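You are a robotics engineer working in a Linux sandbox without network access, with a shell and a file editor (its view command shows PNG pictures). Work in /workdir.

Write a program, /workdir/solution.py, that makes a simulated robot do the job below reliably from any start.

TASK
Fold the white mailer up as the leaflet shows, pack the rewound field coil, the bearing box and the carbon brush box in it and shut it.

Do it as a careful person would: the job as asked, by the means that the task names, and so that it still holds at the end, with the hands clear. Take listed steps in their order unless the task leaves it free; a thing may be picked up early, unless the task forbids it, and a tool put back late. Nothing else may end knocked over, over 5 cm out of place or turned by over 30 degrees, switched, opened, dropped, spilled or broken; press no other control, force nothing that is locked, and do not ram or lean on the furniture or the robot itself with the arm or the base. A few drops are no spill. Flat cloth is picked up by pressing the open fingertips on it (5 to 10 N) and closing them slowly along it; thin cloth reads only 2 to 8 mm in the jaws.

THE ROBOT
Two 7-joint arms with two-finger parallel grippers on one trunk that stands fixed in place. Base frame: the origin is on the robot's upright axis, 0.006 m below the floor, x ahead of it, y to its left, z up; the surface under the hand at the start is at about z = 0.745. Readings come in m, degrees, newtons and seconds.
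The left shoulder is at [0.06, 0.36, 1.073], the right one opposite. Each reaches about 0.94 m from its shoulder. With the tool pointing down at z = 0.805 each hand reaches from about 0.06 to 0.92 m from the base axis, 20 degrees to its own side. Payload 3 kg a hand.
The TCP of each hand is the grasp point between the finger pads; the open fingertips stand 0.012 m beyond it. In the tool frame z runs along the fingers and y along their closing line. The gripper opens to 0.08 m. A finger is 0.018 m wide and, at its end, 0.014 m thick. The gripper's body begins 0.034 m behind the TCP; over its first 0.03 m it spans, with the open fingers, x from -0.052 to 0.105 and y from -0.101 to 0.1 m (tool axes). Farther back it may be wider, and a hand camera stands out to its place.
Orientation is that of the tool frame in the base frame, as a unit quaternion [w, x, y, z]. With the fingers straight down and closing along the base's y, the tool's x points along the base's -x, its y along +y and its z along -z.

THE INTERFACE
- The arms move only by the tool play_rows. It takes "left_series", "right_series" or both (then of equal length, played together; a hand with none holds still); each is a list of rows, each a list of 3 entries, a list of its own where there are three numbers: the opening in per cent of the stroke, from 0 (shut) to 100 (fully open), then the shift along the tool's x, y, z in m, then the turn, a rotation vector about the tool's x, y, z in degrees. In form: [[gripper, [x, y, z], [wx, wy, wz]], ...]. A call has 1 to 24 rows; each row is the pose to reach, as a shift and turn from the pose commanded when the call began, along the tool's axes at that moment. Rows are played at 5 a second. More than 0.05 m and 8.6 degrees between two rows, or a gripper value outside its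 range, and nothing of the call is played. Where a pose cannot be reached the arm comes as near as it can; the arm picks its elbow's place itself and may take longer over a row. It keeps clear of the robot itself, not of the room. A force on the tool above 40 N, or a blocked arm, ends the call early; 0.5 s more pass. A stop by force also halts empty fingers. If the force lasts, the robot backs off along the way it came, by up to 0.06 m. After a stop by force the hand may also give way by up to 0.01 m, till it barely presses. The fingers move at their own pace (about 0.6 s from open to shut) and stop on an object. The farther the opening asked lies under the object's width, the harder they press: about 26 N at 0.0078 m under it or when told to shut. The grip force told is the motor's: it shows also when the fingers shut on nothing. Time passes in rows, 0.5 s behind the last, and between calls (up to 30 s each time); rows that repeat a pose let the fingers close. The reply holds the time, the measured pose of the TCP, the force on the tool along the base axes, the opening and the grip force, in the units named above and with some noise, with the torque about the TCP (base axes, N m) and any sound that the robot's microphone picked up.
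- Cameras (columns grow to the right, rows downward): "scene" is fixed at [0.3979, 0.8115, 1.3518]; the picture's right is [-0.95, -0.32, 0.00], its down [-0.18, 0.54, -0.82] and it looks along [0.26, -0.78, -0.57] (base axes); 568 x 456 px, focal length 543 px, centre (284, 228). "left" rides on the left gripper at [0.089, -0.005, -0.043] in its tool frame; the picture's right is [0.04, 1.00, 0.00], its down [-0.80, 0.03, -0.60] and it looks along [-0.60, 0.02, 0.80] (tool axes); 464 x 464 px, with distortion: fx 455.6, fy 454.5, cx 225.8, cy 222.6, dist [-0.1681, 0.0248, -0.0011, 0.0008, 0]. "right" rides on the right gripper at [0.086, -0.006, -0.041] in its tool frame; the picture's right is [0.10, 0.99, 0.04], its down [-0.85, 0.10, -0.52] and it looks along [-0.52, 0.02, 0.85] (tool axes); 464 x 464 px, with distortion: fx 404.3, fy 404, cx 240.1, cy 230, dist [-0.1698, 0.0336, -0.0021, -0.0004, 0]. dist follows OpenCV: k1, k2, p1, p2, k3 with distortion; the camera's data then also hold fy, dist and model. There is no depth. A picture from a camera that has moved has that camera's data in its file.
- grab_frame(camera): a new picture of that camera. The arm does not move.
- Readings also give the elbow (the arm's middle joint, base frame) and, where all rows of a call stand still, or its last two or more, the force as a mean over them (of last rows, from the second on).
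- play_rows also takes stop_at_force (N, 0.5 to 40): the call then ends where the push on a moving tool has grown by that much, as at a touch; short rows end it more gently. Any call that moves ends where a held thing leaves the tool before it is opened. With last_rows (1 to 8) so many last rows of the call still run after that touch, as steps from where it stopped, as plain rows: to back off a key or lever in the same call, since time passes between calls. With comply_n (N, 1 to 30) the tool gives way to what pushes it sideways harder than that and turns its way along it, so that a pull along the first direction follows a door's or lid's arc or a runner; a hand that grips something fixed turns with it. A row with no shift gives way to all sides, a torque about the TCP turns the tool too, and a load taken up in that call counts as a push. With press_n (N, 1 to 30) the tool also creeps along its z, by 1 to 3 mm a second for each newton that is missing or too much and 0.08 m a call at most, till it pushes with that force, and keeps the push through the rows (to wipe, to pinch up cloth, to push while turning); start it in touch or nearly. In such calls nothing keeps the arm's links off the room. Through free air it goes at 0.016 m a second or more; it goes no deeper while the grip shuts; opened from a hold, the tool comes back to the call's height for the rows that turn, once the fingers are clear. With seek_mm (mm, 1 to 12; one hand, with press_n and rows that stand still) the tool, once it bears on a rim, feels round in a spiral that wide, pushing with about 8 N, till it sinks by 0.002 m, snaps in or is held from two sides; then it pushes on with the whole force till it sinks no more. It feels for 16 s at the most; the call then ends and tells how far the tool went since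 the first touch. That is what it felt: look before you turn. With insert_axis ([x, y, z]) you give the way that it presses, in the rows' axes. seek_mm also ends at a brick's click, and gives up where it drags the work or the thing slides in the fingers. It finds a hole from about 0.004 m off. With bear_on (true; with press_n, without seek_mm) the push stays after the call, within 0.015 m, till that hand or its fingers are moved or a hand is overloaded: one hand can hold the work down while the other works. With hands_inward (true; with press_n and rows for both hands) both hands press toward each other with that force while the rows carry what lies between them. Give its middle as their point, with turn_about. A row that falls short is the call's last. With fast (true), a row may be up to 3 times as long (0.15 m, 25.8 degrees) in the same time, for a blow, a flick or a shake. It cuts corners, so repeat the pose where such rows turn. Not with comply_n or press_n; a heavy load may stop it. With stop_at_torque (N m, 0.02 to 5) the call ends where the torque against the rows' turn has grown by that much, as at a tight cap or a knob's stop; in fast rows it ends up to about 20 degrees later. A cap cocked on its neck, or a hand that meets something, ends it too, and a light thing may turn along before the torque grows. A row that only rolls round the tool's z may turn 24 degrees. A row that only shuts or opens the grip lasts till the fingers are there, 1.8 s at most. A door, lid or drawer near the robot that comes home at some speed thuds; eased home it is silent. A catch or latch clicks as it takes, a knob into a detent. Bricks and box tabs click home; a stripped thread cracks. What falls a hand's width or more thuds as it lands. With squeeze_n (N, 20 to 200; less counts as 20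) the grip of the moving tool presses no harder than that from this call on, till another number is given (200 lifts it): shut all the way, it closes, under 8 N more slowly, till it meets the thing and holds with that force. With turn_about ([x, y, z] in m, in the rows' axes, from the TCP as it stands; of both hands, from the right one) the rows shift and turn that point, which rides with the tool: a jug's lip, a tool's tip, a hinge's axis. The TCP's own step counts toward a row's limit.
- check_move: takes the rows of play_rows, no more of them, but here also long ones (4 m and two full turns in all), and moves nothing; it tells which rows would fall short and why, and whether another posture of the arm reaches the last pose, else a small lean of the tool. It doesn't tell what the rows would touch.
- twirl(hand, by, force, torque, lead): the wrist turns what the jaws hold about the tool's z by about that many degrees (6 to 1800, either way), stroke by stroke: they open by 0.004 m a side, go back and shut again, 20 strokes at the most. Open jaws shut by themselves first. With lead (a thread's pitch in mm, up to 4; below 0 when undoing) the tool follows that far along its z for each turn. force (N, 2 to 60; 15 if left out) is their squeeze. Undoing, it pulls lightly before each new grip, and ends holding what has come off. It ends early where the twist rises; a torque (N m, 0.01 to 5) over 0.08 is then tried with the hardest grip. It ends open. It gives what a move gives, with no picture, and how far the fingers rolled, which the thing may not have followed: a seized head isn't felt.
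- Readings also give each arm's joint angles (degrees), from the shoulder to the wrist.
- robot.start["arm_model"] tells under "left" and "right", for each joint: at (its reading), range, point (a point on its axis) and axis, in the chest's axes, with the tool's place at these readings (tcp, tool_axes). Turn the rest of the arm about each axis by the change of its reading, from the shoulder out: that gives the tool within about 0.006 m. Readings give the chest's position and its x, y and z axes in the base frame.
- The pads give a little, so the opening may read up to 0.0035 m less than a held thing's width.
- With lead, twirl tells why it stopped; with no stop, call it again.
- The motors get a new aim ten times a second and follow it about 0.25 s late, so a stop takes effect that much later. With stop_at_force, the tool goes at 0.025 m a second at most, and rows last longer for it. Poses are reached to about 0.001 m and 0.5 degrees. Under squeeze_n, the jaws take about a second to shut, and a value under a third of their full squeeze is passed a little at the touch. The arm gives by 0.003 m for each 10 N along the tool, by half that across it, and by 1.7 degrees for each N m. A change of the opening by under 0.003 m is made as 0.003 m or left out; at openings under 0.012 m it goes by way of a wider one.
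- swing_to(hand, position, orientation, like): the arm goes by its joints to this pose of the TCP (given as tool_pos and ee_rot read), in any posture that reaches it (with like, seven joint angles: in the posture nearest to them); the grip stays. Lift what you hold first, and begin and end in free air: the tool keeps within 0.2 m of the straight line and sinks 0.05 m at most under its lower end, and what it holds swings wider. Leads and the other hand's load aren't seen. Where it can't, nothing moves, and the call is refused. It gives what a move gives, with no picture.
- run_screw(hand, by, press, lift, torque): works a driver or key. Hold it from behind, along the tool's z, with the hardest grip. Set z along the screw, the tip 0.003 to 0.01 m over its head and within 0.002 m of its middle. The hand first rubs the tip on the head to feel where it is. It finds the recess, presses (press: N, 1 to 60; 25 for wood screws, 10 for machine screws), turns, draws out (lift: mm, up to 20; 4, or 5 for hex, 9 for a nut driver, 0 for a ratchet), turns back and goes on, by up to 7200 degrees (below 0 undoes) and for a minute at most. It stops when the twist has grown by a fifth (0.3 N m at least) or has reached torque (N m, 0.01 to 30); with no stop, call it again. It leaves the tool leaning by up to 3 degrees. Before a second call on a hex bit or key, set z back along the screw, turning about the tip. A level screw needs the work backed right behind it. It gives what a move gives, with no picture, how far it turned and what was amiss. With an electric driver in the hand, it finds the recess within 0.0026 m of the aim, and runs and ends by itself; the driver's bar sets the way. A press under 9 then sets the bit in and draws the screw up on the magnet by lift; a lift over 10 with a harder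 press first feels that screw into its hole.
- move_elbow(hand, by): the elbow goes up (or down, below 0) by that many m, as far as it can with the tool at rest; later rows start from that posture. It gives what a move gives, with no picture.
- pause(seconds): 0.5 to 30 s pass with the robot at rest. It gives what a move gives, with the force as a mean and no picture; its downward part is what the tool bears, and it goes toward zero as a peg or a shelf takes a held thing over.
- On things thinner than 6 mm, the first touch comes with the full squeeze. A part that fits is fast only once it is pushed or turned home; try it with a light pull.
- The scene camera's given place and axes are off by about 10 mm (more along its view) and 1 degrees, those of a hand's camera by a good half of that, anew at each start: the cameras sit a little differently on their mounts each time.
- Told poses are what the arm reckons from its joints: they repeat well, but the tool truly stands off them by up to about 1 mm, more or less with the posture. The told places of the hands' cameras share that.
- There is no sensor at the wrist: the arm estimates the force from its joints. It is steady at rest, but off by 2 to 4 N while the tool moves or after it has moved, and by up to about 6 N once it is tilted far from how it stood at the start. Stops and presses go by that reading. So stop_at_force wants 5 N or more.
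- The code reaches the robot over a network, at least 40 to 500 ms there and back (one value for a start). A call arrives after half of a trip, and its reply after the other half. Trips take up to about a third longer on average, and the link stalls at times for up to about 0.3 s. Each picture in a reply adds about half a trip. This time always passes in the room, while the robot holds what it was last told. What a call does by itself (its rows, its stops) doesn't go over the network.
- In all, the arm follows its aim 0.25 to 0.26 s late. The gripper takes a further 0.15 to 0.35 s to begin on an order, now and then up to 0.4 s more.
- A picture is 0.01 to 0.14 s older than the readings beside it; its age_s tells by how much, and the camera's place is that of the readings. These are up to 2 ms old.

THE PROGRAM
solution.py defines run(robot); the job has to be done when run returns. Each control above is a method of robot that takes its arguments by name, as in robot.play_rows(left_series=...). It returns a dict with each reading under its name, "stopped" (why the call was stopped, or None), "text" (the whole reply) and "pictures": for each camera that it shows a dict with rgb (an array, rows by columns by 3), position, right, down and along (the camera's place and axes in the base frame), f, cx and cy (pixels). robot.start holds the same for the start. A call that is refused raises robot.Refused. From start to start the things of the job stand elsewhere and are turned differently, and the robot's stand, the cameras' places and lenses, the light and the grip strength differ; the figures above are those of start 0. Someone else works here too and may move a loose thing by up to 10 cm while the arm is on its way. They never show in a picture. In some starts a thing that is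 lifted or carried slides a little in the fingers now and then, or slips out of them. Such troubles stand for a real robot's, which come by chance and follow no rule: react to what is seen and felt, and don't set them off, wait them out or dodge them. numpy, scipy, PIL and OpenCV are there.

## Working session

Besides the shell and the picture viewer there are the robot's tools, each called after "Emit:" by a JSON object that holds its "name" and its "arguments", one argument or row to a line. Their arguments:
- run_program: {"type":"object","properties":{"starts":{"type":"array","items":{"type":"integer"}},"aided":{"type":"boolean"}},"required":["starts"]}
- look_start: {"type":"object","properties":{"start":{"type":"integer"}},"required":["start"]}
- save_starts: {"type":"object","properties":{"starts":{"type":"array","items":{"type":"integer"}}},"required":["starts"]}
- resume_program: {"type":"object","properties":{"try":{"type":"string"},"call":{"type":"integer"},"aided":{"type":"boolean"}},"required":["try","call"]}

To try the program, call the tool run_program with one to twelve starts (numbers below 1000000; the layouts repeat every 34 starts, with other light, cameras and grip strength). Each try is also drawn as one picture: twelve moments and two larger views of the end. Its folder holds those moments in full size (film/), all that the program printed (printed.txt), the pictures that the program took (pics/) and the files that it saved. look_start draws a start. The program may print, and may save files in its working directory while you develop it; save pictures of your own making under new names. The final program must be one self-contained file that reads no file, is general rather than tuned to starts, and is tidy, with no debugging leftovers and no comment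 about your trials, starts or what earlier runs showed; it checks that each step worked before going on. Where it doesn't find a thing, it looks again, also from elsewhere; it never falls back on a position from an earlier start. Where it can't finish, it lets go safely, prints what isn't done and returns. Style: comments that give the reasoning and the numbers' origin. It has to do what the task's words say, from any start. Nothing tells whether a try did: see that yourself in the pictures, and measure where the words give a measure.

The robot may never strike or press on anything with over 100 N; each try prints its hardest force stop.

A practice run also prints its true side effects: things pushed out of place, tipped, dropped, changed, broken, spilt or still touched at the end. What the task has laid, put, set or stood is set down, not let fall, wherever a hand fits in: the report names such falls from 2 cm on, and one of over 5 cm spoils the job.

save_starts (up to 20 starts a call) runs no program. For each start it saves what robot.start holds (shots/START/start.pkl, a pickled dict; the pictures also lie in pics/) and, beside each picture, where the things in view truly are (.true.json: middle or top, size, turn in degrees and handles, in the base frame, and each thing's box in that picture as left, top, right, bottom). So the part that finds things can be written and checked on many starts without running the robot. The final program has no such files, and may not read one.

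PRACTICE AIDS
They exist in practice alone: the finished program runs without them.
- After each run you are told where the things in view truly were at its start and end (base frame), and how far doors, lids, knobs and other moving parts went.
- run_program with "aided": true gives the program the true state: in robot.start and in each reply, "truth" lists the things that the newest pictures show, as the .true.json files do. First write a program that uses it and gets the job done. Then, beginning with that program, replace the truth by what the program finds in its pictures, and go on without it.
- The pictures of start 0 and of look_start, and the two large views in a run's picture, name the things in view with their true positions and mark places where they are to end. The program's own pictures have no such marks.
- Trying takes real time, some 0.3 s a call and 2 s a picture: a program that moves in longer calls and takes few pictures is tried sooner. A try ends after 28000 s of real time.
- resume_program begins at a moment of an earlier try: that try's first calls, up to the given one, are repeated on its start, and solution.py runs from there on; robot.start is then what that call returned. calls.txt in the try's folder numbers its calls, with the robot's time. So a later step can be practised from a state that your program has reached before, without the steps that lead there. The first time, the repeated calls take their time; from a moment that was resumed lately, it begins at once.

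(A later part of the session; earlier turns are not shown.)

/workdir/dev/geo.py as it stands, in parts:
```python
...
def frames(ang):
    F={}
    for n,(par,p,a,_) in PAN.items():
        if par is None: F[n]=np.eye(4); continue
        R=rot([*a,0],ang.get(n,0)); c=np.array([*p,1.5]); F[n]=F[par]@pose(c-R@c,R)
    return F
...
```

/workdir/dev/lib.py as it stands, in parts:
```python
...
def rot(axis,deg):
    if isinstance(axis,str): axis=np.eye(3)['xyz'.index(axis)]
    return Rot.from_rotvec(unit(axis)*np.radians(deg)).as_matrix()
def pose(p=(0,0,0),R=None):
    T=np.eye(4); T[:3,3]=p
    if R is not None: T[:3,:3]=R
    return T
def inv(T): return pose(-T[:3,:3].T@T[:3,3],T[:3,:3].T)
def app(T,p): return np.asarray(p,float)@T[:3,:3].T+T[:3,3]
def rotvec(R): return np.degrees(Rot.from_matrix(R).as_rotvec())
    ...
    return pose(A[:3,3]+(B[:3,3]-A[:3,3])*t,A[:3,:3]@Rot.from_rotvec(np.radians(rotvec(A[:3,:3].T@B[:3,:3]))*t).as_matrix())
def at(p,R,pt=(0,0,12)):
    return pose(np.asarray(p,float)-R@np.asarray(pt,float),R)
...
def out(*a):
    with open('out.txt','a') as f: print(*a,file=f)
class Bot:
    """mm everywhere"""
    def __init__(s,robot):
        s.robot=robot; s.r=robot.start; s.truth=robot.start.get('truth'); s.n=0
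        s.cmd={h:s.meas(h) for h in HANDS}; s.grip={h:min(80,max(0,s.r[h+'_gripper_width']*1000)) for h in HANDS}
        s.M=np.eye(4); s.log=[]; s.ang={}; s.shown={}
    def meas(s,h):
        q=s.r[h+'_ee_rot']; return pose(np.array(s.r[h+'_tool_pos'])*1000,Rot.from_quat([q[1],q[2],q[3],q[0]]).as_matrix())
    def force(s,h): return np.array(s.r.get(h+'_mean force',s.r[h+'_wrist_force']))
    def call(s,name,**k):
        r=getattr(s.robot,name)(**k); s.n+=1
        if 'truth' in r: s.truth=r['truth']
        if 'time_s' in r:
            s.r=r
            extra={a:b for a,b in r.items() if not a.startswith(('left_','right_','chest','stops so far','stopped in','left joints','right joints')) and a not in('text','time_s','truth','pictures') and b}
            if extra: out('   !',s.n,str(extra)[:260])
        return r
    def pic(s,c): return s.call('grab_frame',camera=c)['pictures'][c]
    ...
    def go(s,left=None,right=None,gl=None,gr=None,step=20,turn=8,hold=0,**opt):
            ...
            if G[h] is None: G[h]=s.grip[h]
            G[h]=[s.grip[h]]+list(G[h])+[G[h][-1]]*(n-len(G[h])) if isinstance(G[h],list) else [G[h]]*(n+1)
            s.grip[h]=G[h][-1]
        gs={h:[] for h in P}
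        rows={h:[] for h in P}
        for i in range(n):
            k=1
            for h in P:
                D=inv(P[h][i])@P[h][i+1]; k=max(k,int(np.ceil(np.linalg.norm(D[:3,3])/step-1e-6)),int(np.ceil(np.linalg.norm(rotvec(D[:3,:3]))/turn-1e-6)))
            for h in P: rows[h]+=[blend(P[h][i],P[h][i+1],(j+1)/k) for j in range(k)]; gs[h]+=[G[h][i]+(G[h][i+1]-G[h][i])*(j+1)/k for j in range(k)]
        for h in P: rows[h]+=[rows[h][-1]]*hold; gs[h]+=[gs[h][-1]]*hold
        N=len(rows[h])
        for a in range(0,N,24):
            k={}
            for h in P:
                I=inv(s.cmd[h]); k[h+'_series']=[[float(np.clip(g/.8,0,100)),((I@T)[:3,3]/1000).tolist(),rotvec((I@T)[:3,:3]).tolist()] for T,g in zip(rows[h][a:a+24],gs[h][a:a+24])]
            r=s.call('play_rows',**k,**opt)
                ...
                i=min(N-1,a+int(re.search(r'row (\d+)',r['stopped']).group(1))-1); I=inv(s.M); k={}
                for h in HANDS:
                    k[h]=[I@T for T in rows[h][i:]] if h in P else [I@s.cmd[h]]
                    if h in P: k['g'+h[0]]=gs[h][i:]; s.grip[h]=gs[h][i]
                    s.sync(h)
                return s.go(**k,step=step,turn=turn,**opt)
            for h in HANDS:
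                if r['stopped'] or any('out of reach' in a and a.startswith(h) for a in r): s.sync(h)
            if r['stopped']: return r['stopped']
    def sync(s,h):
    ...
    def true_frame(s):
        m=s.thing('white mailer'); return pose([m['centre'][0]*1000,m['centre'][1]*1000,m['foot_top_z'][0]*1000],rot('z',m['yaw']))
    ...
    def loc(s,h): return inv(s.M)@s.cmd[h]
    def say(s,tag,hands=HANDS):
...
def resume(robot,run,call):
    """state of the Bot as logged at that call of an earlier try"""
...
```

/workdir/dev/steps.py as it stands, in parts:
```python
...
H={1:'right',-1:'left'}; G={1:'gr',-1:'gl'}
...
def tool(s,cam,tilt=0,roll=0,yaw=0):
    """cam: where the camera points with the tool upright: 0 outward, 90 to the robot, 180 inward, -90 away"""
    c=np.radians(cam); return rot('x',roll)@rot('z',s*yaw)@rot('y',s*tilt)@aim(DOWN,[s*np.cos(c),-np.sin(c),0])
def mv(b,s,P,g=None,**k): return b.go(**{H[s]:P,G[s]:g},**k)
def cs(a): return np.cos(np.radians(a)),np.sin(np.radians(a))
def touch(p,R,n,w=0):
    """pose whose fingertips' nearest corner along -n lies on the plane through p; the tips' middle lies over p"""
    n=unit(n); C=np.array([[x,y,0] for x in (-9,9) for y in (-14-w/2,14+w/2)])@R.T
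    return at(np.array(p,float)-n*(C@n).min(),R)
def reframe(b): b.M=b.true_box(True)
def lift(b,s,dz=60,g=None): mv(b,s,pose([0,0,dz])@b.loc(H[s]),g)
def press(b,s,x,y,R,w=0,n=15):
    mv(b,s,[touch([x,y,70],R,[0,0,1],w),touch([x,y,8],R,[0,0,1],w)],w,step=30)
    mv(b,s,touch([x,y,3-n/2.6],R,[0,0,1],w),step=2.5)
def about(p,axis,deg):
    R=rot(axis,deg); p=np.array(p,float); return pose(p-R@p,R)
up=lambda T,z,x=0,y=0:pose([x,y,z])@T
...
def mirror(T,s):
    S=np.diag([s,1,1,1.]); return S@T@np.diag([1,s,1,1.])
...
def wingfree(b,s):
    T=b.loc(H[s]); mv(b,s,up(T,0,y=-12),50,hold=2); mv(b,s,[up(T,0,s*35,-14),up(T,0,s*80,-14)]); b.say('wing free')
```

```bash
cd /workdir; python3 - <<'E'
s=open('dev/lib.py').read()
s=s.replace("def at(p,R","""R0=np.diag([-1.,1,-1])
def split(R):
    z=R[:,2]; a=np.cross([0,0,-1.],z); n=np.linalg.norm(a); v=a/max(n,1e-12)*np.arctan2(n,-z[2]); Q=Rot.from_rotvec(-v).as_matrix()@R@R0
    return np.array([v[0],v[1],np.arctan2(Q[1,0],Q[0,0])])
def blend(A,B,t):
    v=split(A[:3,:3])*(1-t)+split(B[:3,:3])*t
    return pose(A[:3,3]+(B[:3,3]-A[:3,3])*t,Rot.from_rotvec([v[0],v[1],0]).as_matrix()@rot('z',np.degrees(v[2]))@R0)
def swept(A,B):
    Rs=[blend(A,B,t)[:3,:3] for t in np.linspace(0,1,5)]; return 4*max(np.linalg.norm(rotvec(a.T@b)) for a,b in zip(Rs,Rs[1:]))
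def at(p,R""",1)
s=s.replace("int(np.ceil(np.linalg.norm(rotvec(D[:3,:3]))/turn-1e-6))","int(np.ceil(swept(P[h][i],P[h][i+1])/turn-1e-6))")
s=s.replace("""            if r['stopped']: return r['stopped']""","""            if s.strict and 'stop_at_force' not in opt and (r['stopped'] or any('out of reach' in a for a in r)): s.say('ABORT'); s.pic('scene'); raise Abort
            if r['stopped']: return r['stopped']""")
s=s.replace("class Bot:\n","class Abort(Exception): pass\nclass Bot:\n    strict=True\n")
open('dev/lib.py','w').write(s)
E
```

```text
(no output)
```

Emit:
{"name": "resume_program", "arguments": {
  "try": "031_start3",
  "call": 134,
  "aided": true
}}

```text
start 3: the program ran to its end; ended at 324 s after 26 calls; force stops 0; side effects: mb box lid is still touched; mb box right dust is still touched; picture: runs/033_start3/film.png
truly, at the start (base frame, m): white mailer middle [0.573, 0.029, 0.738], turned -86.0 degrees; rewound field coil middle [0.665, 0.396, 0.746], turned -65.0 degrees; white mailer inside top [0.577, 0.029, 0.739], turned -86.0 degrees; bearing box middle [0.654, -0.335, 0.745], turned 16.0 degrees; carbon brush box middle [0.542, -0.275, 0.745], turned -79.0 degrees; white mailer left inner wall middle [0.56, 0.228, 0.738], turned to 0.0 degrees (shut 90.0, open 0.0); white mailer left wall top middle [0.562, 0.193, 0.738], turned to 0.0 degrees (shut 90.0, open 0.0); white mailer left outer wall middle [0.565, 0.159, 0.738], turned to 0.0 degrees (shut 90.0, open 0.0); white mailer left front ear middle [0.474, 0.145, 0.738], turned to -0.0 degrees (shut 90.0, open 0.0); white mailer left back ear middle [0.657, 0.157, 0.738], turned to 0.0 degrees (shut 90.0, open 0.0); white mailer right inner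 wall middle [0.587, -0.17, 0.738], turned to 0.0 degrees (shut 90.0, open 0.0); white mailer right wall top middle [0.585, -0.136, 0.738], turned to 0.0 degrees (shut 90.0, open 0.0); white mailer right outer wall middle [0.582, -0.101, 0.738], turned to 0.0 degrees (shut 90.0, open 0.0); white mailer right front ear middle [0.49, -0.099, 0.738], turned to -0.0 degrees (shut 90.0, open 0.0); white mailer right back ear middle [0.673, -0.087, 0.738], turned to 0.0 degrees (shut 90.0, open 0.0); white mailer left lid wing middle [0.751, 0.152, 0.738], turned to 0.0 degrees (shut 90.0, open 0.0)
truly, at the end (base frame, m): white mailer middle [0.516, 0.021, 0.738], turned -91.0 degrees; rewound field coil middle [0.665, 0.396, 0.746], turned -65.0 degrees; white mailer inside top [0.52, 0.021, 0.74], turned -91.0 degrees; carbon brush box middle [0.54, -0.217, 0.745], turned -87.0 degrees; white mailer right lid wing middle [0.572, -0.045, 0.862], turned to 172.0 degrees (shut 90.0, open 0.0); white mailer left lid wing middle [0.556, 0.109, 0.862], turned to 83.0 degrees (shut 90.0, open 0.0); white mailer lid middle [0.577, 0.019, 0.861], turned to -0.1 degrees (shut 90.0, open 0.0); white mailer left wall top middle [0.518, 0.116, 0.802], turned to 80.6 degrees (shut 90.0, open 0.0); white mailer right wall top middle [0.513, -0.075, 0.802], turned to 79.1 degrees (shut 90.0, open 0.0); white mailer tuck flap middle [0.577, 0.019, 0.949], turned to -0.5 degrees (shut 90.0, open 0.0); white mailer right back ear middle [0.547, -0.075, 0.768], turned to 89.6 degrees (shut 90.0, open 0.0); white mailer left outer wall middle [0.518, 0.119, 0.77], turned to 89.6 degrees (shut 90.0, open 0.0); white mailer left inner wall middle [0.518, 0.112, 0.771], turned to 98.7 degrees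 (shut 90.0, open 0.0); white mailer right inner wall middle [0.513, -0.071, 0.771], turned to 100.1 degrees (shut 90.0, open 0.0); white mailer back wall middle [0.577, 0.019, 0.77], turned to 90.2 degrees (shut 90.0, open 0.0); white mailer right outer wall middle [0.513, -0.078, 0.77], turned to 89.7 degrees (shut 90.0, open 0.0)
truly, parts that move: white mailer left inner wall turns from 90 (shut) to 0 (open) degrees: 0 at the start, 0 to 98.7 on the way, 98.7 at the end; white mailer left wall top turns from 90 (shut) to 0 (open) degrees: 0 at the start, 0 to 80.6 on the way, 80.6 at the end; white mailer left outer wall turns from 90 (shut) to 0 (open) degrees: 0 at the start, 0 to 89.6 on the way, 89.6 at the end; white mailer left front ear turns from 90 (shut) to 0 (open) degrees: -0 at the start, -0 to 89.5 on the way, 89.5 at the end; white mailer left back ear turns from 90 (shut) to 0 (open) degrees: 0 at the start, 0 to 89.6 on the way, 89.6 at the end; white mailer right inner wall turns from 90 (shut) to 0 (open) degrees: 0 at the start, 0 to 100.1 on the way, 100.1 at the end; white mailer right wall top turns from 90 (shut) to 0 (open) degrees: 0 at the start, 0 to 79.1 on the way, 79.1 at the end; white mailer right outer wall turns from 90 (shut) to 0 (open) degrees: 0 at the start, 0 to 89.7 on the way, 89.7 at the end
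```

```bash
cd /workdir; ./last; ./show
```

```text
/workdir/runs/033_start3/
143 tuck held L[-27,61,208 e3.8 F-1,-2,3 g2.9/26] box -1,-1,0/0,0,0 B=89 lbe=90 li=99 lt=81 lw=2 ri=100 ro=90 rt=79
144 at wing R[117,115,136 e4.7 F0,-3,-1 g50.0/0] box -1,-1,0/0,0,0 
145 w45 L[-28,60,209 e2.9 F-4,-1,5 g2.9/27] R[113,79,136 e1.7 F5,-1,-2 g49.7/0] box -4,-6,0/0,0,-2 rw=27
146 w100 L[-28,61,209 e2.6 F-4,-1,5 g2.9/26] R[83,56,136 e1.8 F3,0,1 g49.7/0] box -3,-8,0/0,0,-2 F=89 L=-2 rw=101
147 w155 L[-28,61,208 e2.5 F-3,1,5 g2.9/26] R[54,70,136 e2.7 F2,-3,-1 g50.0/1] box -2,-10,4/-3,0,-1 L=0 T=2 rw=161
148 squeezed L[-27,62,209 e3.6 F-2,3,3 g2.9/26] R[53,60,136 e2.7 F1,-3,-1 g7.2/18] box 0,4,0/0,0,-1 T=-1 rw=172
153 at wing L[-119,113,135 e2.9 F-1,1,0 g50.4/0] box -2,4,0/0,0,-2 lo=90
154 w45 L[-114,79,136 e1.5 F-4,2,1 g50.0/0] R[55,60,136 e1.3 F3,-3,0 g7.9/20] box 5,-4,2/-1,0,4 lw=24
155 w100 L[-85,54,135 e1.7 F-4,2,2 g50.0/0] R[55,60,136 e1.4 F2,-3,-1 g7.9/20] box 5,-3,0/0,0,4 lw=96
156 w155 L[-56,68,134 e3.5 F-1,0,3 g50.4/1] R[54,61,136 e2.2 F1,-1,-1 g6.8/16] box -2,4,0/0,0,-2 lw=148
157 squeezed L[-55,60,134 e2.8 F-2,2,1 g7.2/8] R[53,60,137 e2.7 F0,-3,-1 g6.8/17] box -1,0,0/0,0,0 lw=172
159 wing free L[-135,46,136 e1.4 F-1,0,3 g50.0/0] R[53,60,137 e3.0 F-2,-2,1 g6.5/16] box -8,6,0/0,0,-5 lw=83
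160 end L[-135,46,136 e1.4 F-1,0,3 g50.0/0] R[53,60,137 e3.0 F-2,-2,1 g6.5/16] box -8,7,0/0,0,-4 rbe=90
/workdir/runs/033_start3/ 2
```

```bash
cd /workdir; cat >> dev/steps.py <<'E'
def tuckpose(s,T,w=38,off=0,x=25):
    R=tool(1,0,10,roll=np.interp(T,[0,108],[0,-30])); E=frames({'B':90,'T':T})['T']; n=-E[:3,2]
    sg=-np.sign(R[1,1]); C=np.array([[0,sg*y,12] for y in (w/2,w/2+14)]); d=C@R.T@n; k=np.exp(-(d-d.min())/1.5); c=k@C/k.sum()
    return mirror(at(app(E,[x,244+32,0])+n*(off+(R@c)@n-d.min()),R,c),s)
def tuckfold(b,s):
    mv(b,s,[up(tuckpose(s,0,38,15),50),tuckpose(s,0,38,15)],38); b.say('at tuck',[H[s]])
    for a0,a1 in ((0,50),(50,108)):
        mv(b,s,[tuckpose(s,a) for a in np.linspace(a0,a1,6)]); b.say(f't{a1}')
def rimhold(b,s):
    P=lambda dz:mirror(at([95,0,66.8+dz],tool(1,180,50),[-9,0,12]),s)
    mv(b,s,[up(P(25),0,s*30),P(8)],50); mv(b,s,P(-5),step=3); b.say('rim',[H[s]])
def shut(b,s):
    P=lambda L:about([0,61.5,64],'x',L)@tuckpose(s,108)
    for a0,a1 in ((0,15),(15,30),(30,58),(58,66),(66,72)):
        mv(b,s,[P(a) for a in np.linspace(a0,a1,4)]); b.say(f'L{a1}',[H[s]])
    b.pic(H[s])
    Q=lambda L,roll,w:mirror(at(app(frames({'B':90,'L':L})['L'],[25,244-27,-1.5]),tool(1,0,10,roll),[0,np.sign(tool(1,0)[1,1])*w/2,12]),s)
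    mv(b,s,[Q(72,30,46),Q(73,20,60),Q(74,15,60)],[60,60,60]); b.say('opened',[H[s]])
    for L in (78,82,86,89,92): mv(b,s,Q(L,10,60)); b.say(f'L{L}',[H[s]])
    lift(b,s,40); b.say('off'); b.pic(H[s])
E
cat > solution.py <<'E'
import sys; sys.path.insert(0,'/workdir/dev')
from steps import *
def run(robot):
    b=resume(robot,33,160); M=b.M
    mv(b,-1,at([-140,40,270],tool(-1,90,30))); reframe(b)
    tuckfold(b,-1)
    wingfree(b,1); M=b.M; reframe(b); rimhold(b,1); b.M=M
    shut(b,-1); lift(b,1,40); lift(b,-1,60); b.call('pause',seconds=5); b.pic('right'); b.say('end')
E
```

```text
(no output)
```

Emit:
{"name": "resume_program", "arguments": {
  "try": "033_start3",
  "call": 160,
  "aided": true
}}

```text
start 3: the program crashed; ended at 355 s after 18 calls; force stops 1, the hardest at 44 N; side effects: mb box lid is still touched; mb box flap is still touched; mb box right dust is still touched; mb box right roll is still touched; mb box right inner is still touched; picture: runs/034_start3/film.png
truly, at the start (base frame, m): white mailer middle [0.573, 0.029, 0.738], turned -86.0 degrees; rewound field coil middle [0.665, 0.396, 0.746], turned -65.0 degrees; white mailer inside top [0.577, 0.029, 0.739], turned -86.0 degrees; bearing box middle [0.654, -0.335, 0.745], turned 16.0 degrees; carbon brush box middle [0.542, -0.275, 0.745], turned -79.0 degrees; white mailer left inner wall middle [0.56, 0.228, 0.738], turned to 0.0 degrees (shut 90.0, open 0.0); white mailer left wall top middle [0.562, 0.193, 0.738], turned to 0.0 degrees (shut 90.0, open 0.0); white mailer left outer wall middle [0.565, 0.159, 0.738], turned to 0.0 degrees (shut 90.0, open 0.0); white mailer left front ear middle [0.474, 0.145, 0.738], turned to -0.0 degrees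 (shut 90.0, open 0.0); white mailer left back ear middle [0.657, 0.157, 0.738], turned to 0.0 degrees (shut 90.0, open 0.0); white mailer right inner wall middle [0.587, -0.17, 0.738], turned to 0.0 degrees (shut 90.0, open 0.0); white mailer right wall top middle [0.585, -0.136, 0.738], turned to 0.0 degrees (shut 90.0, open 0.0); white mailer right outer wall middle [0.582, -0.101, 0.738], turned to 0.0 degrees (shut 90.0, open 0.0); white mailer right front ear middle [0.49, -0.099, 0.738], turned to -0.0 degrees (shut 90.0, open 0.0); white mailer right back ear middle [0.673, -0.087, 0.738], turned to 0.0 degrees (shut 90.0, open 0.0); white mailer left lid wing middle [0.751, 0.152, 0.738], turned to 0.0 degrees (shut 90.0, open 0.0)
truly, at the end (base frame, m): white mailer middle [0.51, 0.018, 0.738], turned -86.0 degrees; rewound field coil middle [0.665, 0.396, 0.746], turned -65.0 degrees; white mailer right wall top middle [0.516, -0.077, 0.801], turned to 95.0 degrees (shut 90.0, open 0.0); white mailer right lid wing middle [0.52, -0.048, 0.825], turned to 151.8 degrees (shut 90.0, open 0.0); white mailer tuck flap middle [0.453, 0.014, 0.845], turned to 79.9 degrees (shut 90.0, open 0.0); white mailer right inner wall middle [0.516, -0.074, 0.769], turned to 85.3 degrees (shut 90.0, open 0.0); white mailer right outer wall middle [0.517, -0.08, 0.77], turned to 89.5 degrees (shut 90.0, open 0.0); white mailer right front ear middle [0.482, -0.079, 0.769], turned to 89.5 degrees (shut 90.0, open 0.0); white mailer right back ear middle [0.551, -0.074, 0.769], turned to 89.5 degrees (shut 90.0, open 0.0); white mailer lid middle [0.522, 0.019, 0.834], turned to 58.3 degrees (shut 90.0, open 0.0); white mailer left lid wing middle [0.502, 0.106, 0.814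], turned to 88.4 degrees (shut 90.0, open 0.0); white mailer front wall middle [0.448, 0.014, 0.769], turned to 89.5 degrees (shut 90.0, open 0.0); white mailer left wall top middle [0.503, 0.113, 0.802], turned to 80.6 degrees (shut 90.0, open 0.0); white mailer left inner wall middle [0.503, 0.109, 0.771], turned to 98.6 degrees (shut 90.0, open 0.0); white mailer left outer wall middle [0.502, 0.116, 0.77], turned to 89.6 degrees (shut 90.0, open 0.0); white mailer back wall middle [0.572, 0.023, 0.77], turned to 88.8 degrees (shut 90.0, open 0.0)
truly, parts that move: white mailer left inner wall turns from 90 (shut) to 0 (open) degrees: 0 at the start, 0 to 98.7 on the way, 98.6 at the end; white mailer left wall top turns from 90 (shut) to 0 (open) degrees: 0 at the start, 0 to 80.6 on the way, 80.6 at the end; white mailer left outer wall turns from 90 (shut) to 0 (open) degrees: 0 at the start, 0 to 89.6 on the way, 89.6 at the end; white mailer left front ear turns from 90 (shut) to 0 (open) degrees: -0 at the start, -0 to 89.6 on the way, 89.6 at the end; white mailer left back ear turns from 90 (shut) to 0 (open) degrees: 0 at the start, 0 to 0 on the way, 0 at the end; white mailer right inner wall turns from 90 (shut) to 0 (open) degrees: 0 at the start, 0 to 100.1 on the way, 85.3 at the end; white mailer right wall top turns from 90 (shut) to 0 (open) degrees: 0 at the start, 0 to 95.2 on the way, 95 at the end; white mailer right outer wall turns from 90 (shut) to 0 (open) degrees: 0 at the start, 0 to 89.7 on the way, 89.5 at the end
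Traceback (most recent call last):
  File "solution.py", line 8, in run
    shut(b,-1); lift(b,1,40); lift(b,-1,60); b.call('pause',seconds=5); b.pic('right'); b.say('end')
    ~~~~^^^^^^
  File "/workdir/dev/steps.py", line 184, in shut
    for L in (78,82,86,89,92): mv(b,s,Q(L,10,60)); b.say(f'L{L}',[H[s]])
                               ~~^^^^^^^^^^^^^^^^
  File "/workdir/dev/steps.py", line 7, in mv
    def mv(b,s,P,g=None,**k): return b.go(**{H[s]:P,G[s]:g},**k)
                                     ~~~~^^^^^^^^^^^^^^^^^^^^^^^
  File "/workdir/dev/lib.py", line 96, in go
    if s.strict and 'stop_at_force' not in opt and (r['stopped'] or any('out of reach' in a for a in r)): s.say('ABORT'); s.pic('scene'); raise Abort
                                                                                                                                          ^^^^^^^^^^^
lib.Abort
```

```bash
cd /workdir; ./last; ./show
```

```text
/workdir/runs/034_start3/
162 at tuck L[-21,110,212 e5.9 F-2,1,1 g38.2/0] box 0,0,0/0,0,1 B=90 F=89 lt=81 lw=83 rbe=90 rfe=90 ri=100 ro=90 rt=79 rw=172
163 t50 L[-21,71,200 e4.6 F0,4,12 g37.4/0] R[55,56,135 e4.7 F0,-7,-1 g7.9/20] box 4,-1,0/0,0,6 L=5 T=14
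164 t108 L[-20,48,174 e10.2 F8,1,24 g40.0/5] R[55,57,135 e5.1 F-3,-4,0 g9.7/24] box 5,3,1/0,0,8 L=9 T=79
166 wing free L[-20,46,170 e6.3 F3,-2,17 g40.0/5] R[137,45,137 e2.3 F0,-1,0 g49.7/0] box 2,-3,1/-1,0,4 T=110 li=99 rw=104
168 rim R[87,1,73 e5.0 F-1,-1,15 g49.7/0] box 0,0,0/0,0,0 T=112 ri=93 rt=87 rw=114
169 L15 L[-20,19,161 e6.3 F4,-4,13 g39.2/3] box 2,-3,0/0,0,4 L=25 T=117 rt=88 rw=121
170 L30 L[-23,-4,143 e3.3 F3,-1,3 g37.4/3] box 2,-3,0/0,0,4 L=29 lw=86 ri=89 rt=90 rw=127
171 L58 L[-23,-33,108 e2.7 F3,1,12 g39.2/4] box 2,-4,0/0,0,5 L=55 lw=88 ri=85 rt=95 rw=151
172 L66 L[-23,-36,98 e6.6 F2,6,20 g40.3/10] box 2,-4,0/0,0,5 L=60 rw=168
173 L72 L[-22,-37,94 e12.7 F6,9,32 g42.1/16] box 2,-4,0/0,0,5 L=62 rw=172
175 opened L[-23,-50,98 e15.0 F3,12,22 g63.7/9] box 2,-4,0/0,0,4 T=79 lo=90
176 L78 L[-23,-50,100 e20.2 F1,13,33 g64.1/10] box 2,-4,0/0,0,4 T=75
   ! 177 {'stopped': 'stopped in row 1 (left hand): the force on the tool passed its limit at 44 N (the readings are from after the stop); the commanded pose is now the measured one'}
177 ABORT L[-22,-49,103 e0.0 F-2,-1,8 g64.1/4] R[85,1,69 e0.0 F0,-1,-1 g49.7/1] box 2,-6,0/0,0,5 B=89 L=60 T=80 rw=157
/workdir/runs/034_start3/ 3
```

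View /workdir/tmp/a.png

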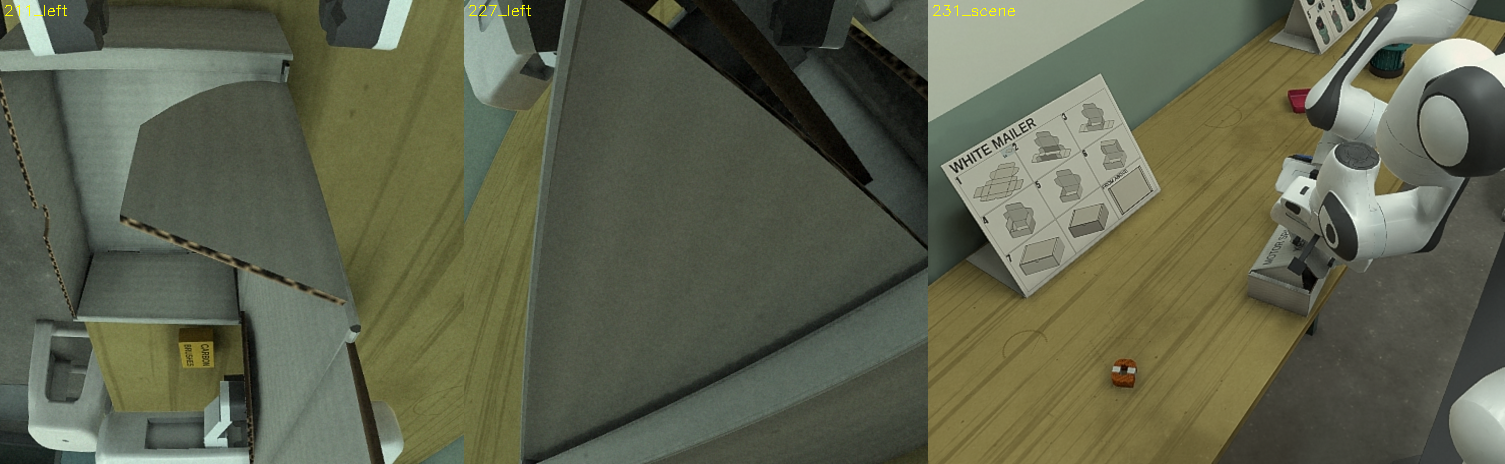

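```bash
cd /workdir; cat > solution.py <<'E'
import sys; sys.path.insert(0,'/workdir/dev')
from steps import *
def run(robot):
    b=resume(robot,34,166)
    mv(b,1,up(b.loc('right'),20,40))
    shut(b,-1); lift(b,-1,60); b.call('pause',seconds=5); b.pic('right'); b.say('end')
E
```

```text
(no output)
```

Emit:
{"name": "resume_program", "arguments": {
  "try": "034_start3",
  "call": 166,
  "aided": true
}}

```text
start 3: the program ran to its end; ended at 361 s after 19 calls; force stops 0; side effects: none; picture: runs/035_start3/film.png
truly, at the start (base frame, m): white mailer middle [0.573, 0.029, 0.738], turned -86.0 degrees; rewound field coil middle [0.665, 0.396, 0.746], turned -65.0 degrees; white mailer inside top [0.577, 0.029, 0.739], turned -86.0 degrees; bearing box middle [0.654, -0.335, 0.745], turned 16.0 degrees; carbon brush box middle [0.542, -0.275, 0.745], turned -79.0 degrees; white mailer left inner wall middle [0.56, 0.228, 0.738], turned to 0.0 degrees (shut 90.0, open 0.0); white mailer left wall top middle [0.562, 0.193, 0.738], turned to 0.0 degrees (shut 90.0, open 0.0); white mailer left outer wall middle [0.565, 0.159, 0.738], turned to 0.0 degrees (shut 90.0, open 0.0); white mailer left front ear middle [0.474, 0.145, 0.738], turned to -0.0 degrees (shut 90.0, open 0.0); white mailer left back ear middle [0.657, 0.157, 0.738], turned to 0.0 degrees (shut 90.0, open 0.0); white mailer right inner wall middle [0.587, -0.17, 0.738], turned to 0.0 degrees (shut 90.0, open 0.0); white mailer right wall top middle [0.585, -0.136, 0.738], turned to 0.0 degrees (shut 90.0, open 0.0); white mailer right outer wall middle [0.582, -0.101, 0.738], turned to 0.0 degrees (shut 90.0, open 0.0); white mailer right front ear middle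 [0.49, -0.099, 0.738], turned to -0.0 degrees (shut 90.0, open 0.0); white mailer right back ear middle [0.673, -0.087, 0.738], turned to 0.0 degrees (shut 90.0, open 0.0); white mailer left lid wing middle [0.751, 0.152, 0.738], turned to 0.0 degrees (shut 90.0, open 0.0)
truly, at the end (base frame, m): white mailer middle [0.52, 0.026, 0.738], turned -90.0 degrees; rewound field coil middle [0.665, 0.396, 0.746], turned -65.0 degrees; carbon brush box middle [0.54, -0.217, 0.745], turned -87.0 degrees; white mailer lid middle [0.521, 0.026, 0.8], turned to 89.3 degrees (shut 90.0, open 0.0); white mailer tuck flap middle [0.461, 0.026, 0.772], turned to 90.3 degrees (shut 90.0, open 0.0); white mailer front wall middle [0.458, 0.026, 0.769], turned to 89.3 degrees (shut 90.0, open 0.0); white mailer right wall top middle [0.52, -0.069, 0.802], turned to 79.1 degrees (shut 90.0, open 0.0); white mailer left wall top middle [0.52, 0.121, 0.802], turned to 80.6 degrees (shut 90.0, open 0.0); white mailer left lid wing middle [0.52, 0.113, 0.777], turned to 89.0 degrees (shut 90.0, open 0.0); white mailer left front ear middle [0.486, 0.121, 0.768], turned to 89.6 degrees (shut 90.0, open 0.0); white mailer right outer wall middle [0.52, -0.072, 0.77], turned to 89.7 degrees (shut 90.0, open 0.0); white mailer right inner wall middle [0.52, -0.065, 0.771], turned to 100.1 degrees (shut 90.0, open 0.0); white mailer left inner wall middle [0.52, 0.117, 0.771], turned to 98.6 degrees (shut 90.0, open 0.0); white mailer right lid wing middle [0.52, -0.056, 0.778], turned to 103.2 degrees (shut 90.0, open 0.0); white mailer left outer wall middle [0.52, 0.125, 0.77], turned to 89.6 degrees (shut 90.0, open 0.0); white mailer back wall middle [0.581, 0.026, 0.77], turned to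 91.1 degrees (shut 90.0, open 0.0)
truly, parts that move: white mailer left inner wall turns from 90 (shut) to 0 (open) degrees: 0 at the start, 0 to 98.7 on the way, 98.6 at the end; white mailer left wall top turns from 90 (shut) to 0 (open) degrees: 0 at the start, 0 to 80.6 on the way, 80.6 at the end; white mailer left outer wall turns from 90 (shut) to 0 (open) degrees: 0 at the start, 0 to 89.6 on the way, 89.6 at the end; white mailer left front ear turns from 90 (shut) to 0 (open) degrees: -0 at the start, -0 to 89.6 on the way, 89.6 at the end; white mailer left back ear turns from 90 (shut) to 0 (open) degrees: 0 at the start, 0 to 0 on the way, 0 at the end; white mailer right inner wall turns from 90 (shut) to 0 (open) degrees: 0 at the start, 0 to 100.1 on the way, 100.1 at the end; white mailer right wall top turns from 90 (shut) to 0 (open) degrees: 0 at the start, 0 to 79.1 on the way, 79.1 at the end; white mailer right outer wall turns from 90 (shut) to 0 (open) degrees: 0 at the start, 0 to 89.7 on the way, 89.7 at the end
```

```bash
cd /workdir; ./last; ./show
```

```text
/workdir/runs/035_start3/
168 L15 L[-23,20,157 e3.3 F0,1,3 g39.2/4] box -2,0,0/0,0,-1 B=91 F=90 L=14 T=112 li=99 lo=90 lt=81 lw=83 rbe=90 ro=90 rt=79 rw=103
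   ! 169 {'stopped': 'stopped in row 2 (left hand): the held thing left the tool; the commanded pose is now the measured one'}
170 L30 L[-25,-2,147 e1.8 F-1,1,4 g37.1/2] box -3,-4,0/0,0,0 L=26 T=114 lfe=90
171 L58 L[-25,-32,107 e1.0 F0,-1,4 g37.4/4] box -3,1,0/0,0,0 L=57 T=111 lw=88 rfe=90
172 L66 L[-25,-38,93 e1.2 F1,-1,2 g37.4/3] box -5,5,0/0,0,1 L=66 T=104
173 L72 L[-25,-39,85 e3.3 F1,0,0 g36.4/0] box -5,7,0/0,0,1 L=72 T=102
175 opened L[-25,-55,88 e3.9 F-1,1,-1 g60.5/0] box -6,6,0/0,0,1 ri=100
176 L78 L[-25,-58,85 e3.9 F1,-1,4 g60.5/0] box -6,5,0/0,0,1 L=76 T=100
177 L82 L[-25,-59,79 e4.0 F-2,0,4 g60.1/0] box -5,5,0/0,0,2 L=79 T=98
178 L86 L[-25,-61,72 e4.0 F-1,1,3 g60.5/0] box -6,4,0/0,0,1 L=84 T=96
179 L89 L[-26,-61,67 e4.0 F0,0,1 g60.1/0] box -6,5,0/0,0,2 L=86 T=93
180 L92 L[-25,-61,63 e4.2 F-2,1,2 g60.5/0] box -6,5,0/0,0,2 L=89 T=90
181 off L[-25,-61,101 e2.9 F0,1,-1 g60.5/0] R[179,45,157 e0.5 F-1,-2,0 g49.7/0] box -6,5,0/0,0,2 
185 end L[-25,-60,162 e3.7 F0,-1,1 g60.5/0] R[179,45,157 e0.4 F-1,-3,0 g49.7/0] box -6,4,0/0,0,1 
/workdir/runs/035_start3/ 3
```

View /workdir/runs/035_start3/film.png

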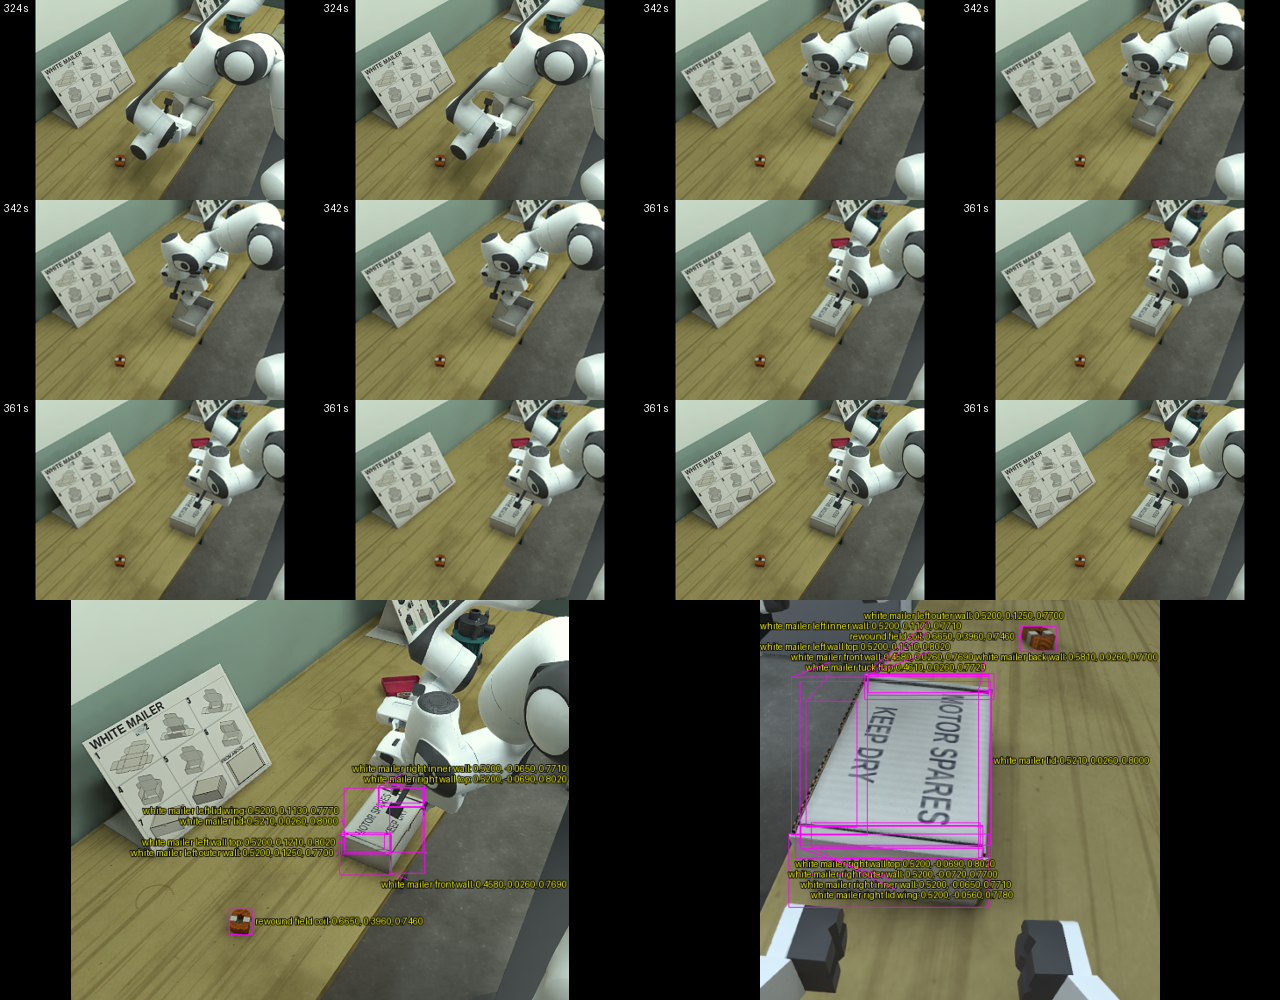

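```bash
cd /workdir; cat > solution.py <<'E'
import sys; sys.path.insert(0,'/workdir/dev')
from steps import *
def feel(b,s,x,y,R,w):
    mv(b,s,[touch([x,y,70],R,[0,0,1],w),touch([x,y,6],R,[0,0,1],w)],w,step=30,hold=2); b.say('above',[H[s]]); f0=b.force(H[s])[2]
    mv(b,s,touch([x,y,-5],R,[0,0,1],w),step=1,stop_at_force=5); b.say('felt',[H[s]])
    z=(b.loc(H[s])[2,3]-touch([x,y,0],R,[0,0,1],w)[2,3]); out('z',z,b.force(H[s])[2]-f0); return z
def run(robot):
    b=Bot(robot); b.M=b.true_frame()
    R=tool(-1,90); z=feel(b,-1,-170,80,R,0)
    for dz,y in ((0.5,60),(1.2,45),(2,30)):
        mv(b,-1,at([-170,b.loc('left')[1,3],z+dz],R)); mv(b,-1,at([-170,y,z+dz],R),step=8); b.say(f'push{dz}',['left']); out(np.round(app(inv(b.M)@b.meas('left'),[0,0,12]),2))
    lift(b,-1,80); reframe(b)
    z=feel(b,-1,-252,0,R,0)
    mv(b,-1,at([-252,0,z+.7],R)); mv(b,-1,at([-225,0,z+.7],R),step=8); b.say('pushx',['left'])
    lift(b,-1,80); reframe(b)
    press(b,-1,-150,-10,tool(-1,0,20),80,18); b.say('held')
    R=tool(1,0,0,3); sg=-np.sign(R[1,1]); P=lambda y,z,R=R:at([50,y,z],R,[0,sg*40,12])
    mv(b,1,[P(-130,80),P(-130,7)],80,step=30); mv(b,1,P(-130,-4),step=1,stop_at_force=5); z=b.loc('right')[2,3]-P(0,0)[2,3]; out(z); b.say('felt')
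    mv(b,1,P(-130,z+.3)); mv(b,1,P(-122.5,z+.3),step=2); b.say('edge')
    for a in (5,12,20):
        c,s=cs(a); mv(b,1,P(-61.5-61*c,z+.3+61*s),step=2); b.say(f'a{a}')
    b.pic('right')
    for y in (-110,-90): mv(b,1,P(y,22),step=5); b.say(f'y{y}')
E
```

```text
(no output)
```

Emit:
{"name": "run_program", "arguments": {
  "starts": [3],
  "aided": true
}}

```text
start 3: the program ran to its end; ended at 40 s after 26 calls; force stops 0; side effects: mb box left side is still touched; picture: runs/036_start3/film.png
truly, at the start (base frame, m): white mailer middle [0.573, 0.029, 0.738], turned -86.0 degrees; rewound field coil middle [0.665, 0.396, 0.746], turned -65.0 degrees; white mailer inside top [0.577, 0.029, 0.739], turned -86.0 degrees; bearing box middle [0.654, -0.335, 0.745], turned 16.0 degrees; carbon brush box middle [0.542, -0.275, 0.745], turned -79.0 degrees; white mailer left inner wall middle [0.56, 0.228, 0.738], turned to 0.0 degrees (shut 90.0, open 0.0); white mailer left wall top middle [0.562, 0.193, 0.738], turned to 0.0 degrees (shut 90.0, open 0.0); white mailer left outer wall middle [0.565, 0.159, 0.738], turned to 0.0 degrees (shut 90.0, open 0.0); white mailer left front ear middle [0.474, 0.145, 0.738], turned to -0.0 degrees (shut 90.0, open 0.0); white mailer left back ear middle [0.657, 0.157, 0.738], turned to 0.0 degrees (shut 90.0, open 0.0); white mailer right inner wall middle [0.587, -0.17, 0.738], turned to 0.0 degrees (shut 90.0, open 0.0); white mailer right wall top middle [0.585, -0.136, 0.738], turned to 0.0 degrees (shut 90.0, open 0.0); white mailer right outer wall middle [0.582, -0.101, 0.738], turned to 0.0 degrees (shut 90.0, open 0.0); white mailer right front ear middle [0.49, -0.099, 0.738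], turned to -0.0 degrees (shut 90.0, open 0.0); white mailer right back ear middle [0.673, -0.087, 0.738], turned to 0.0 degrees (shut 90.0, open 0.0); white mailer left lid wing middle [0.751, 0.152, 0.738], turned to 0.0 degrees (shut 90.0, open 0.0)
truly, at the end (base frame, m): white mailer middle [0.563, 0.002, 0.738], turned -77.0 degrees; rewound field coil middle [0.665, 0.396, 0.746], turned -65.0 degrees; white mailer inside top [0.567, 0.003, 0.739], turned -77.0 degrees; white mailer left wall top middle [0.525, 0.163, 0.738], turned to 0.3 degrees (shut 90.0, open 0.0); white mailer left outer wall middle [0.533, 0.129, 0.738], turned to -0.0 degrees (shut 90.0, open 0.0); white mailer left inner wall middle [0.517, 0.196, 0.738], turned to -0.0 degrees (shut 90.0, open 0.0); white mailer front wall middle [0.473, -0.019, 0.738], turned to 0.1 degrees (shut 90.0, open 0.0); white mailer left front ear middle [0.446, 0.1, 0.738], turned to 0.0 degrees (shut 90.0, open 0.0); white mailer right front ear middle [0.503, -0.138, 0.738], turned to 0.0 degrees (shut 90.0, open 0.0); white mailer right outer wall middle [0.594, -0.124, 0.738], turned to -0.0 degrees (shut 90.0, open 0.0); white mailer left back ear middle [0.624, 0.143, 0.738], turned to 0.0 degrees (shut 90.0, open 0.0); white mailer back wall middle [0.654, 0.024, 0.738], turned to -0.0 degrees (shut 90.0, open 0.0); white mailer right back ear middle [0.681, -0.095, 0.738], turned to 0.0 degrees (shut 90.0, open 0.0); white mailer left lid wing middle [0.718, 0.153, 0.738], turned to 0.0 degrees (shut 90.0, open 0.0); white mailer lid middle [0.743, 0.045, 0.738], turned to 0.0 degrees (shut 90.0, open 0.0); white mailer right lid wing middle [0.77, -0.062, 0.738], turned to 0.0 degrees (shut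 90.0, open 0.0)
truly, parts that move: white mailer left inner wall turns from 90 (shut) to 0 (open) degrees: 0 at the start, 0 to 0 on the way, -0 at the end; white mailer left wall top turns from 90 (shut) to 0 (open) degrees: 0 at the start, 0 to 0.3 on the way, 0.3 at the end; white mailer left outer wall turns from 90 (shut) to 0 (open) degrees: 0 at the start, 0 to 0 on the way, -0 at the end; white mailer left front ear turns from 90 (shut) to 0 (open) degrees: -0 at the start, -0 to -0 on the way, 0 at the end; white mailer left back ear turns from 90 (shut) to 0 (open) degrees: 0 at the start, 0 to 0 on the way, 0 at the end; white mailer right inner wall turns from 90 (shut) to 0 (open) degrees: 0 at the start, 0 to 0 on the way, 0 at the end; white mailer right wall top turns from 90 (shut) to 0 (open) degrees: 0 at the start, 0 to 0 on the way, 0 at the end; white mailer right outer wall turns from 90 (shut) to 0 (open) degrees: 0 at the start, 0 to 0 on the way, -0 at the end
```

```bash
cd /workdir; ./last | cut -c1-200; ./show
```

```text
/workdir/runs/036_start3/
1 above L[-170,80,6 e0.6 F-1,0,-1 g0.0/18] box 0,0,0/0,0,0 
   ! 2 {'stopped': "stopped in row 8 (left hand): the force on the tool changed by as much as was asked; the commanded pose now lies on the row's line, as far along as the tool got"}
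2 felt L[-169,80,1 e0.0 F-1,0,2 g0.0/18] box 0,0,0/0,0,0 
z 0.5 3.08
4 push0.5 L[-170,60,1 e0.3 F-1,0,0 g0.0/19] box 2,-5,0/0,0,2 
[-170.3   60.1    1.1]
6 push1.2 L[-171,45,2 e1.1 F-1,0,0 g0.0/18] box 6,-12,0/0,0,5 
[-171.03   45.31    1.5 ]
8 push2 L[-171,30,3 e0.7 F-3,0,0 g0.0/18] box 10,-19,0/0,0,8 
[-170.61   29.85    2.5 ]
10 above L[-253,0,5 e0.9 F0,0,1 g0.0/18] box 0,0,0/0,0,0 
   ! 11 {'stopped': "stopped in row 7 (left hand): the force on the tool changed by as much as was asked; the commanded pose now lies on the row's line, as far along as the tool got"}
11 felt L[-253,0,1 e0.0 F0,1,0 g0.0/18] box 0,0,0/0,0,0 
z 0.6000000000000227 -0.6699999999999999
13 pushx L[-225,0,1 e0.2 F-1,-1,-2 g0.0/18] box 17,2,0/0,0,0 
16 held L[-150,-10,6 e7.0 F-2,-5,19 g79.6/0] R[266,-31,287 e0.5 F0,-1,1 g79.9/0] box 0,0,0/0,0,0 
   ! 18 {'stopped': "stopped in row 9 (right hand): the force on the tool changed by as much as was asked; the commanded pose now lies on the row's line, as far along as the tool got"}
1.4230073332273605
18 felt L[-150,-10,7 e0.0 F-3,-2,3 g79.6/0] R[50,-91,4 e0.0 F-1,0,2 g79.9/0] box 0,0,0/0,0,0 
20 edge L[-150,-10,7 e0.1 F-2,-1,2 g79.9/0] R[50,-82,4 e1.0 F1,-3,2 g79.9/0] box 0,3,0/0,0,1 
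21 a5 L[-150,-10,7 e0.0 F-2,-1,2 g79.9/0] R[50,-81,9 e0.9 F1,-1,1 g79.9/0] box 0,3,0/0,0,1 
22 a12 L[-150,-10,7 e0.1 F-2,-1,2 g79.9/0] R[50,-80,16 e0.9 F1,-1,0 g79.9/0] box 0,3,0/0,0,1 
23 a20 L[-150,-10,7 e0.1 F-2,-1,2 g79.9/0] R[50,-78,24 e0.8 F1,-1,0 g79.9/0] box 0,3,0/0,0,1 
25 y-110 L[-150,-10,7 e0.1 F-2,-1,2 g79.9/0] R[50,-69,24 e1.2 F0,-1,0 g79.9/0] box 0,3,0/0,0,1 
26 y-90 L[-150,-10,7 e0.1 F-2,-2,3 g79.9/0] R[50,-49,24 e1.3 F1,-1,2 g79.9/0] box 0,3,0/0,0,1 
/workdir/runs/036_start3/ 1
```

```bash
cd /workdir; cat > solution.py <<'E'
import sys; sys.path.insert(0,'/workdir/dev')
from steps import *
def run(robot):
    b=resume(robot,36,18)
    lift(b,-1,-8)
    R=tool(1,0,0,3); sg=-np.sign(R[1,1]); P=lambda y,z,R=R:at([50,y,z],R,[0,sg*40,12]); z=1.4
    mv(b,1,P(-130,z)); mv(b,1,P(-122,z),step=2); b.say('edge')
    for a in (5,12,20):
        c,s=cs(a); mv(b,1,P(-61.5-60.5*c,z+60.5*s),step=2); b.say(f'a{a}')
    b.pic('right')
    for y in (-110,-90): mv(b,1,P(y,22),step=5); b.say(f'y{y}')
E
```

```text
(no output)
```

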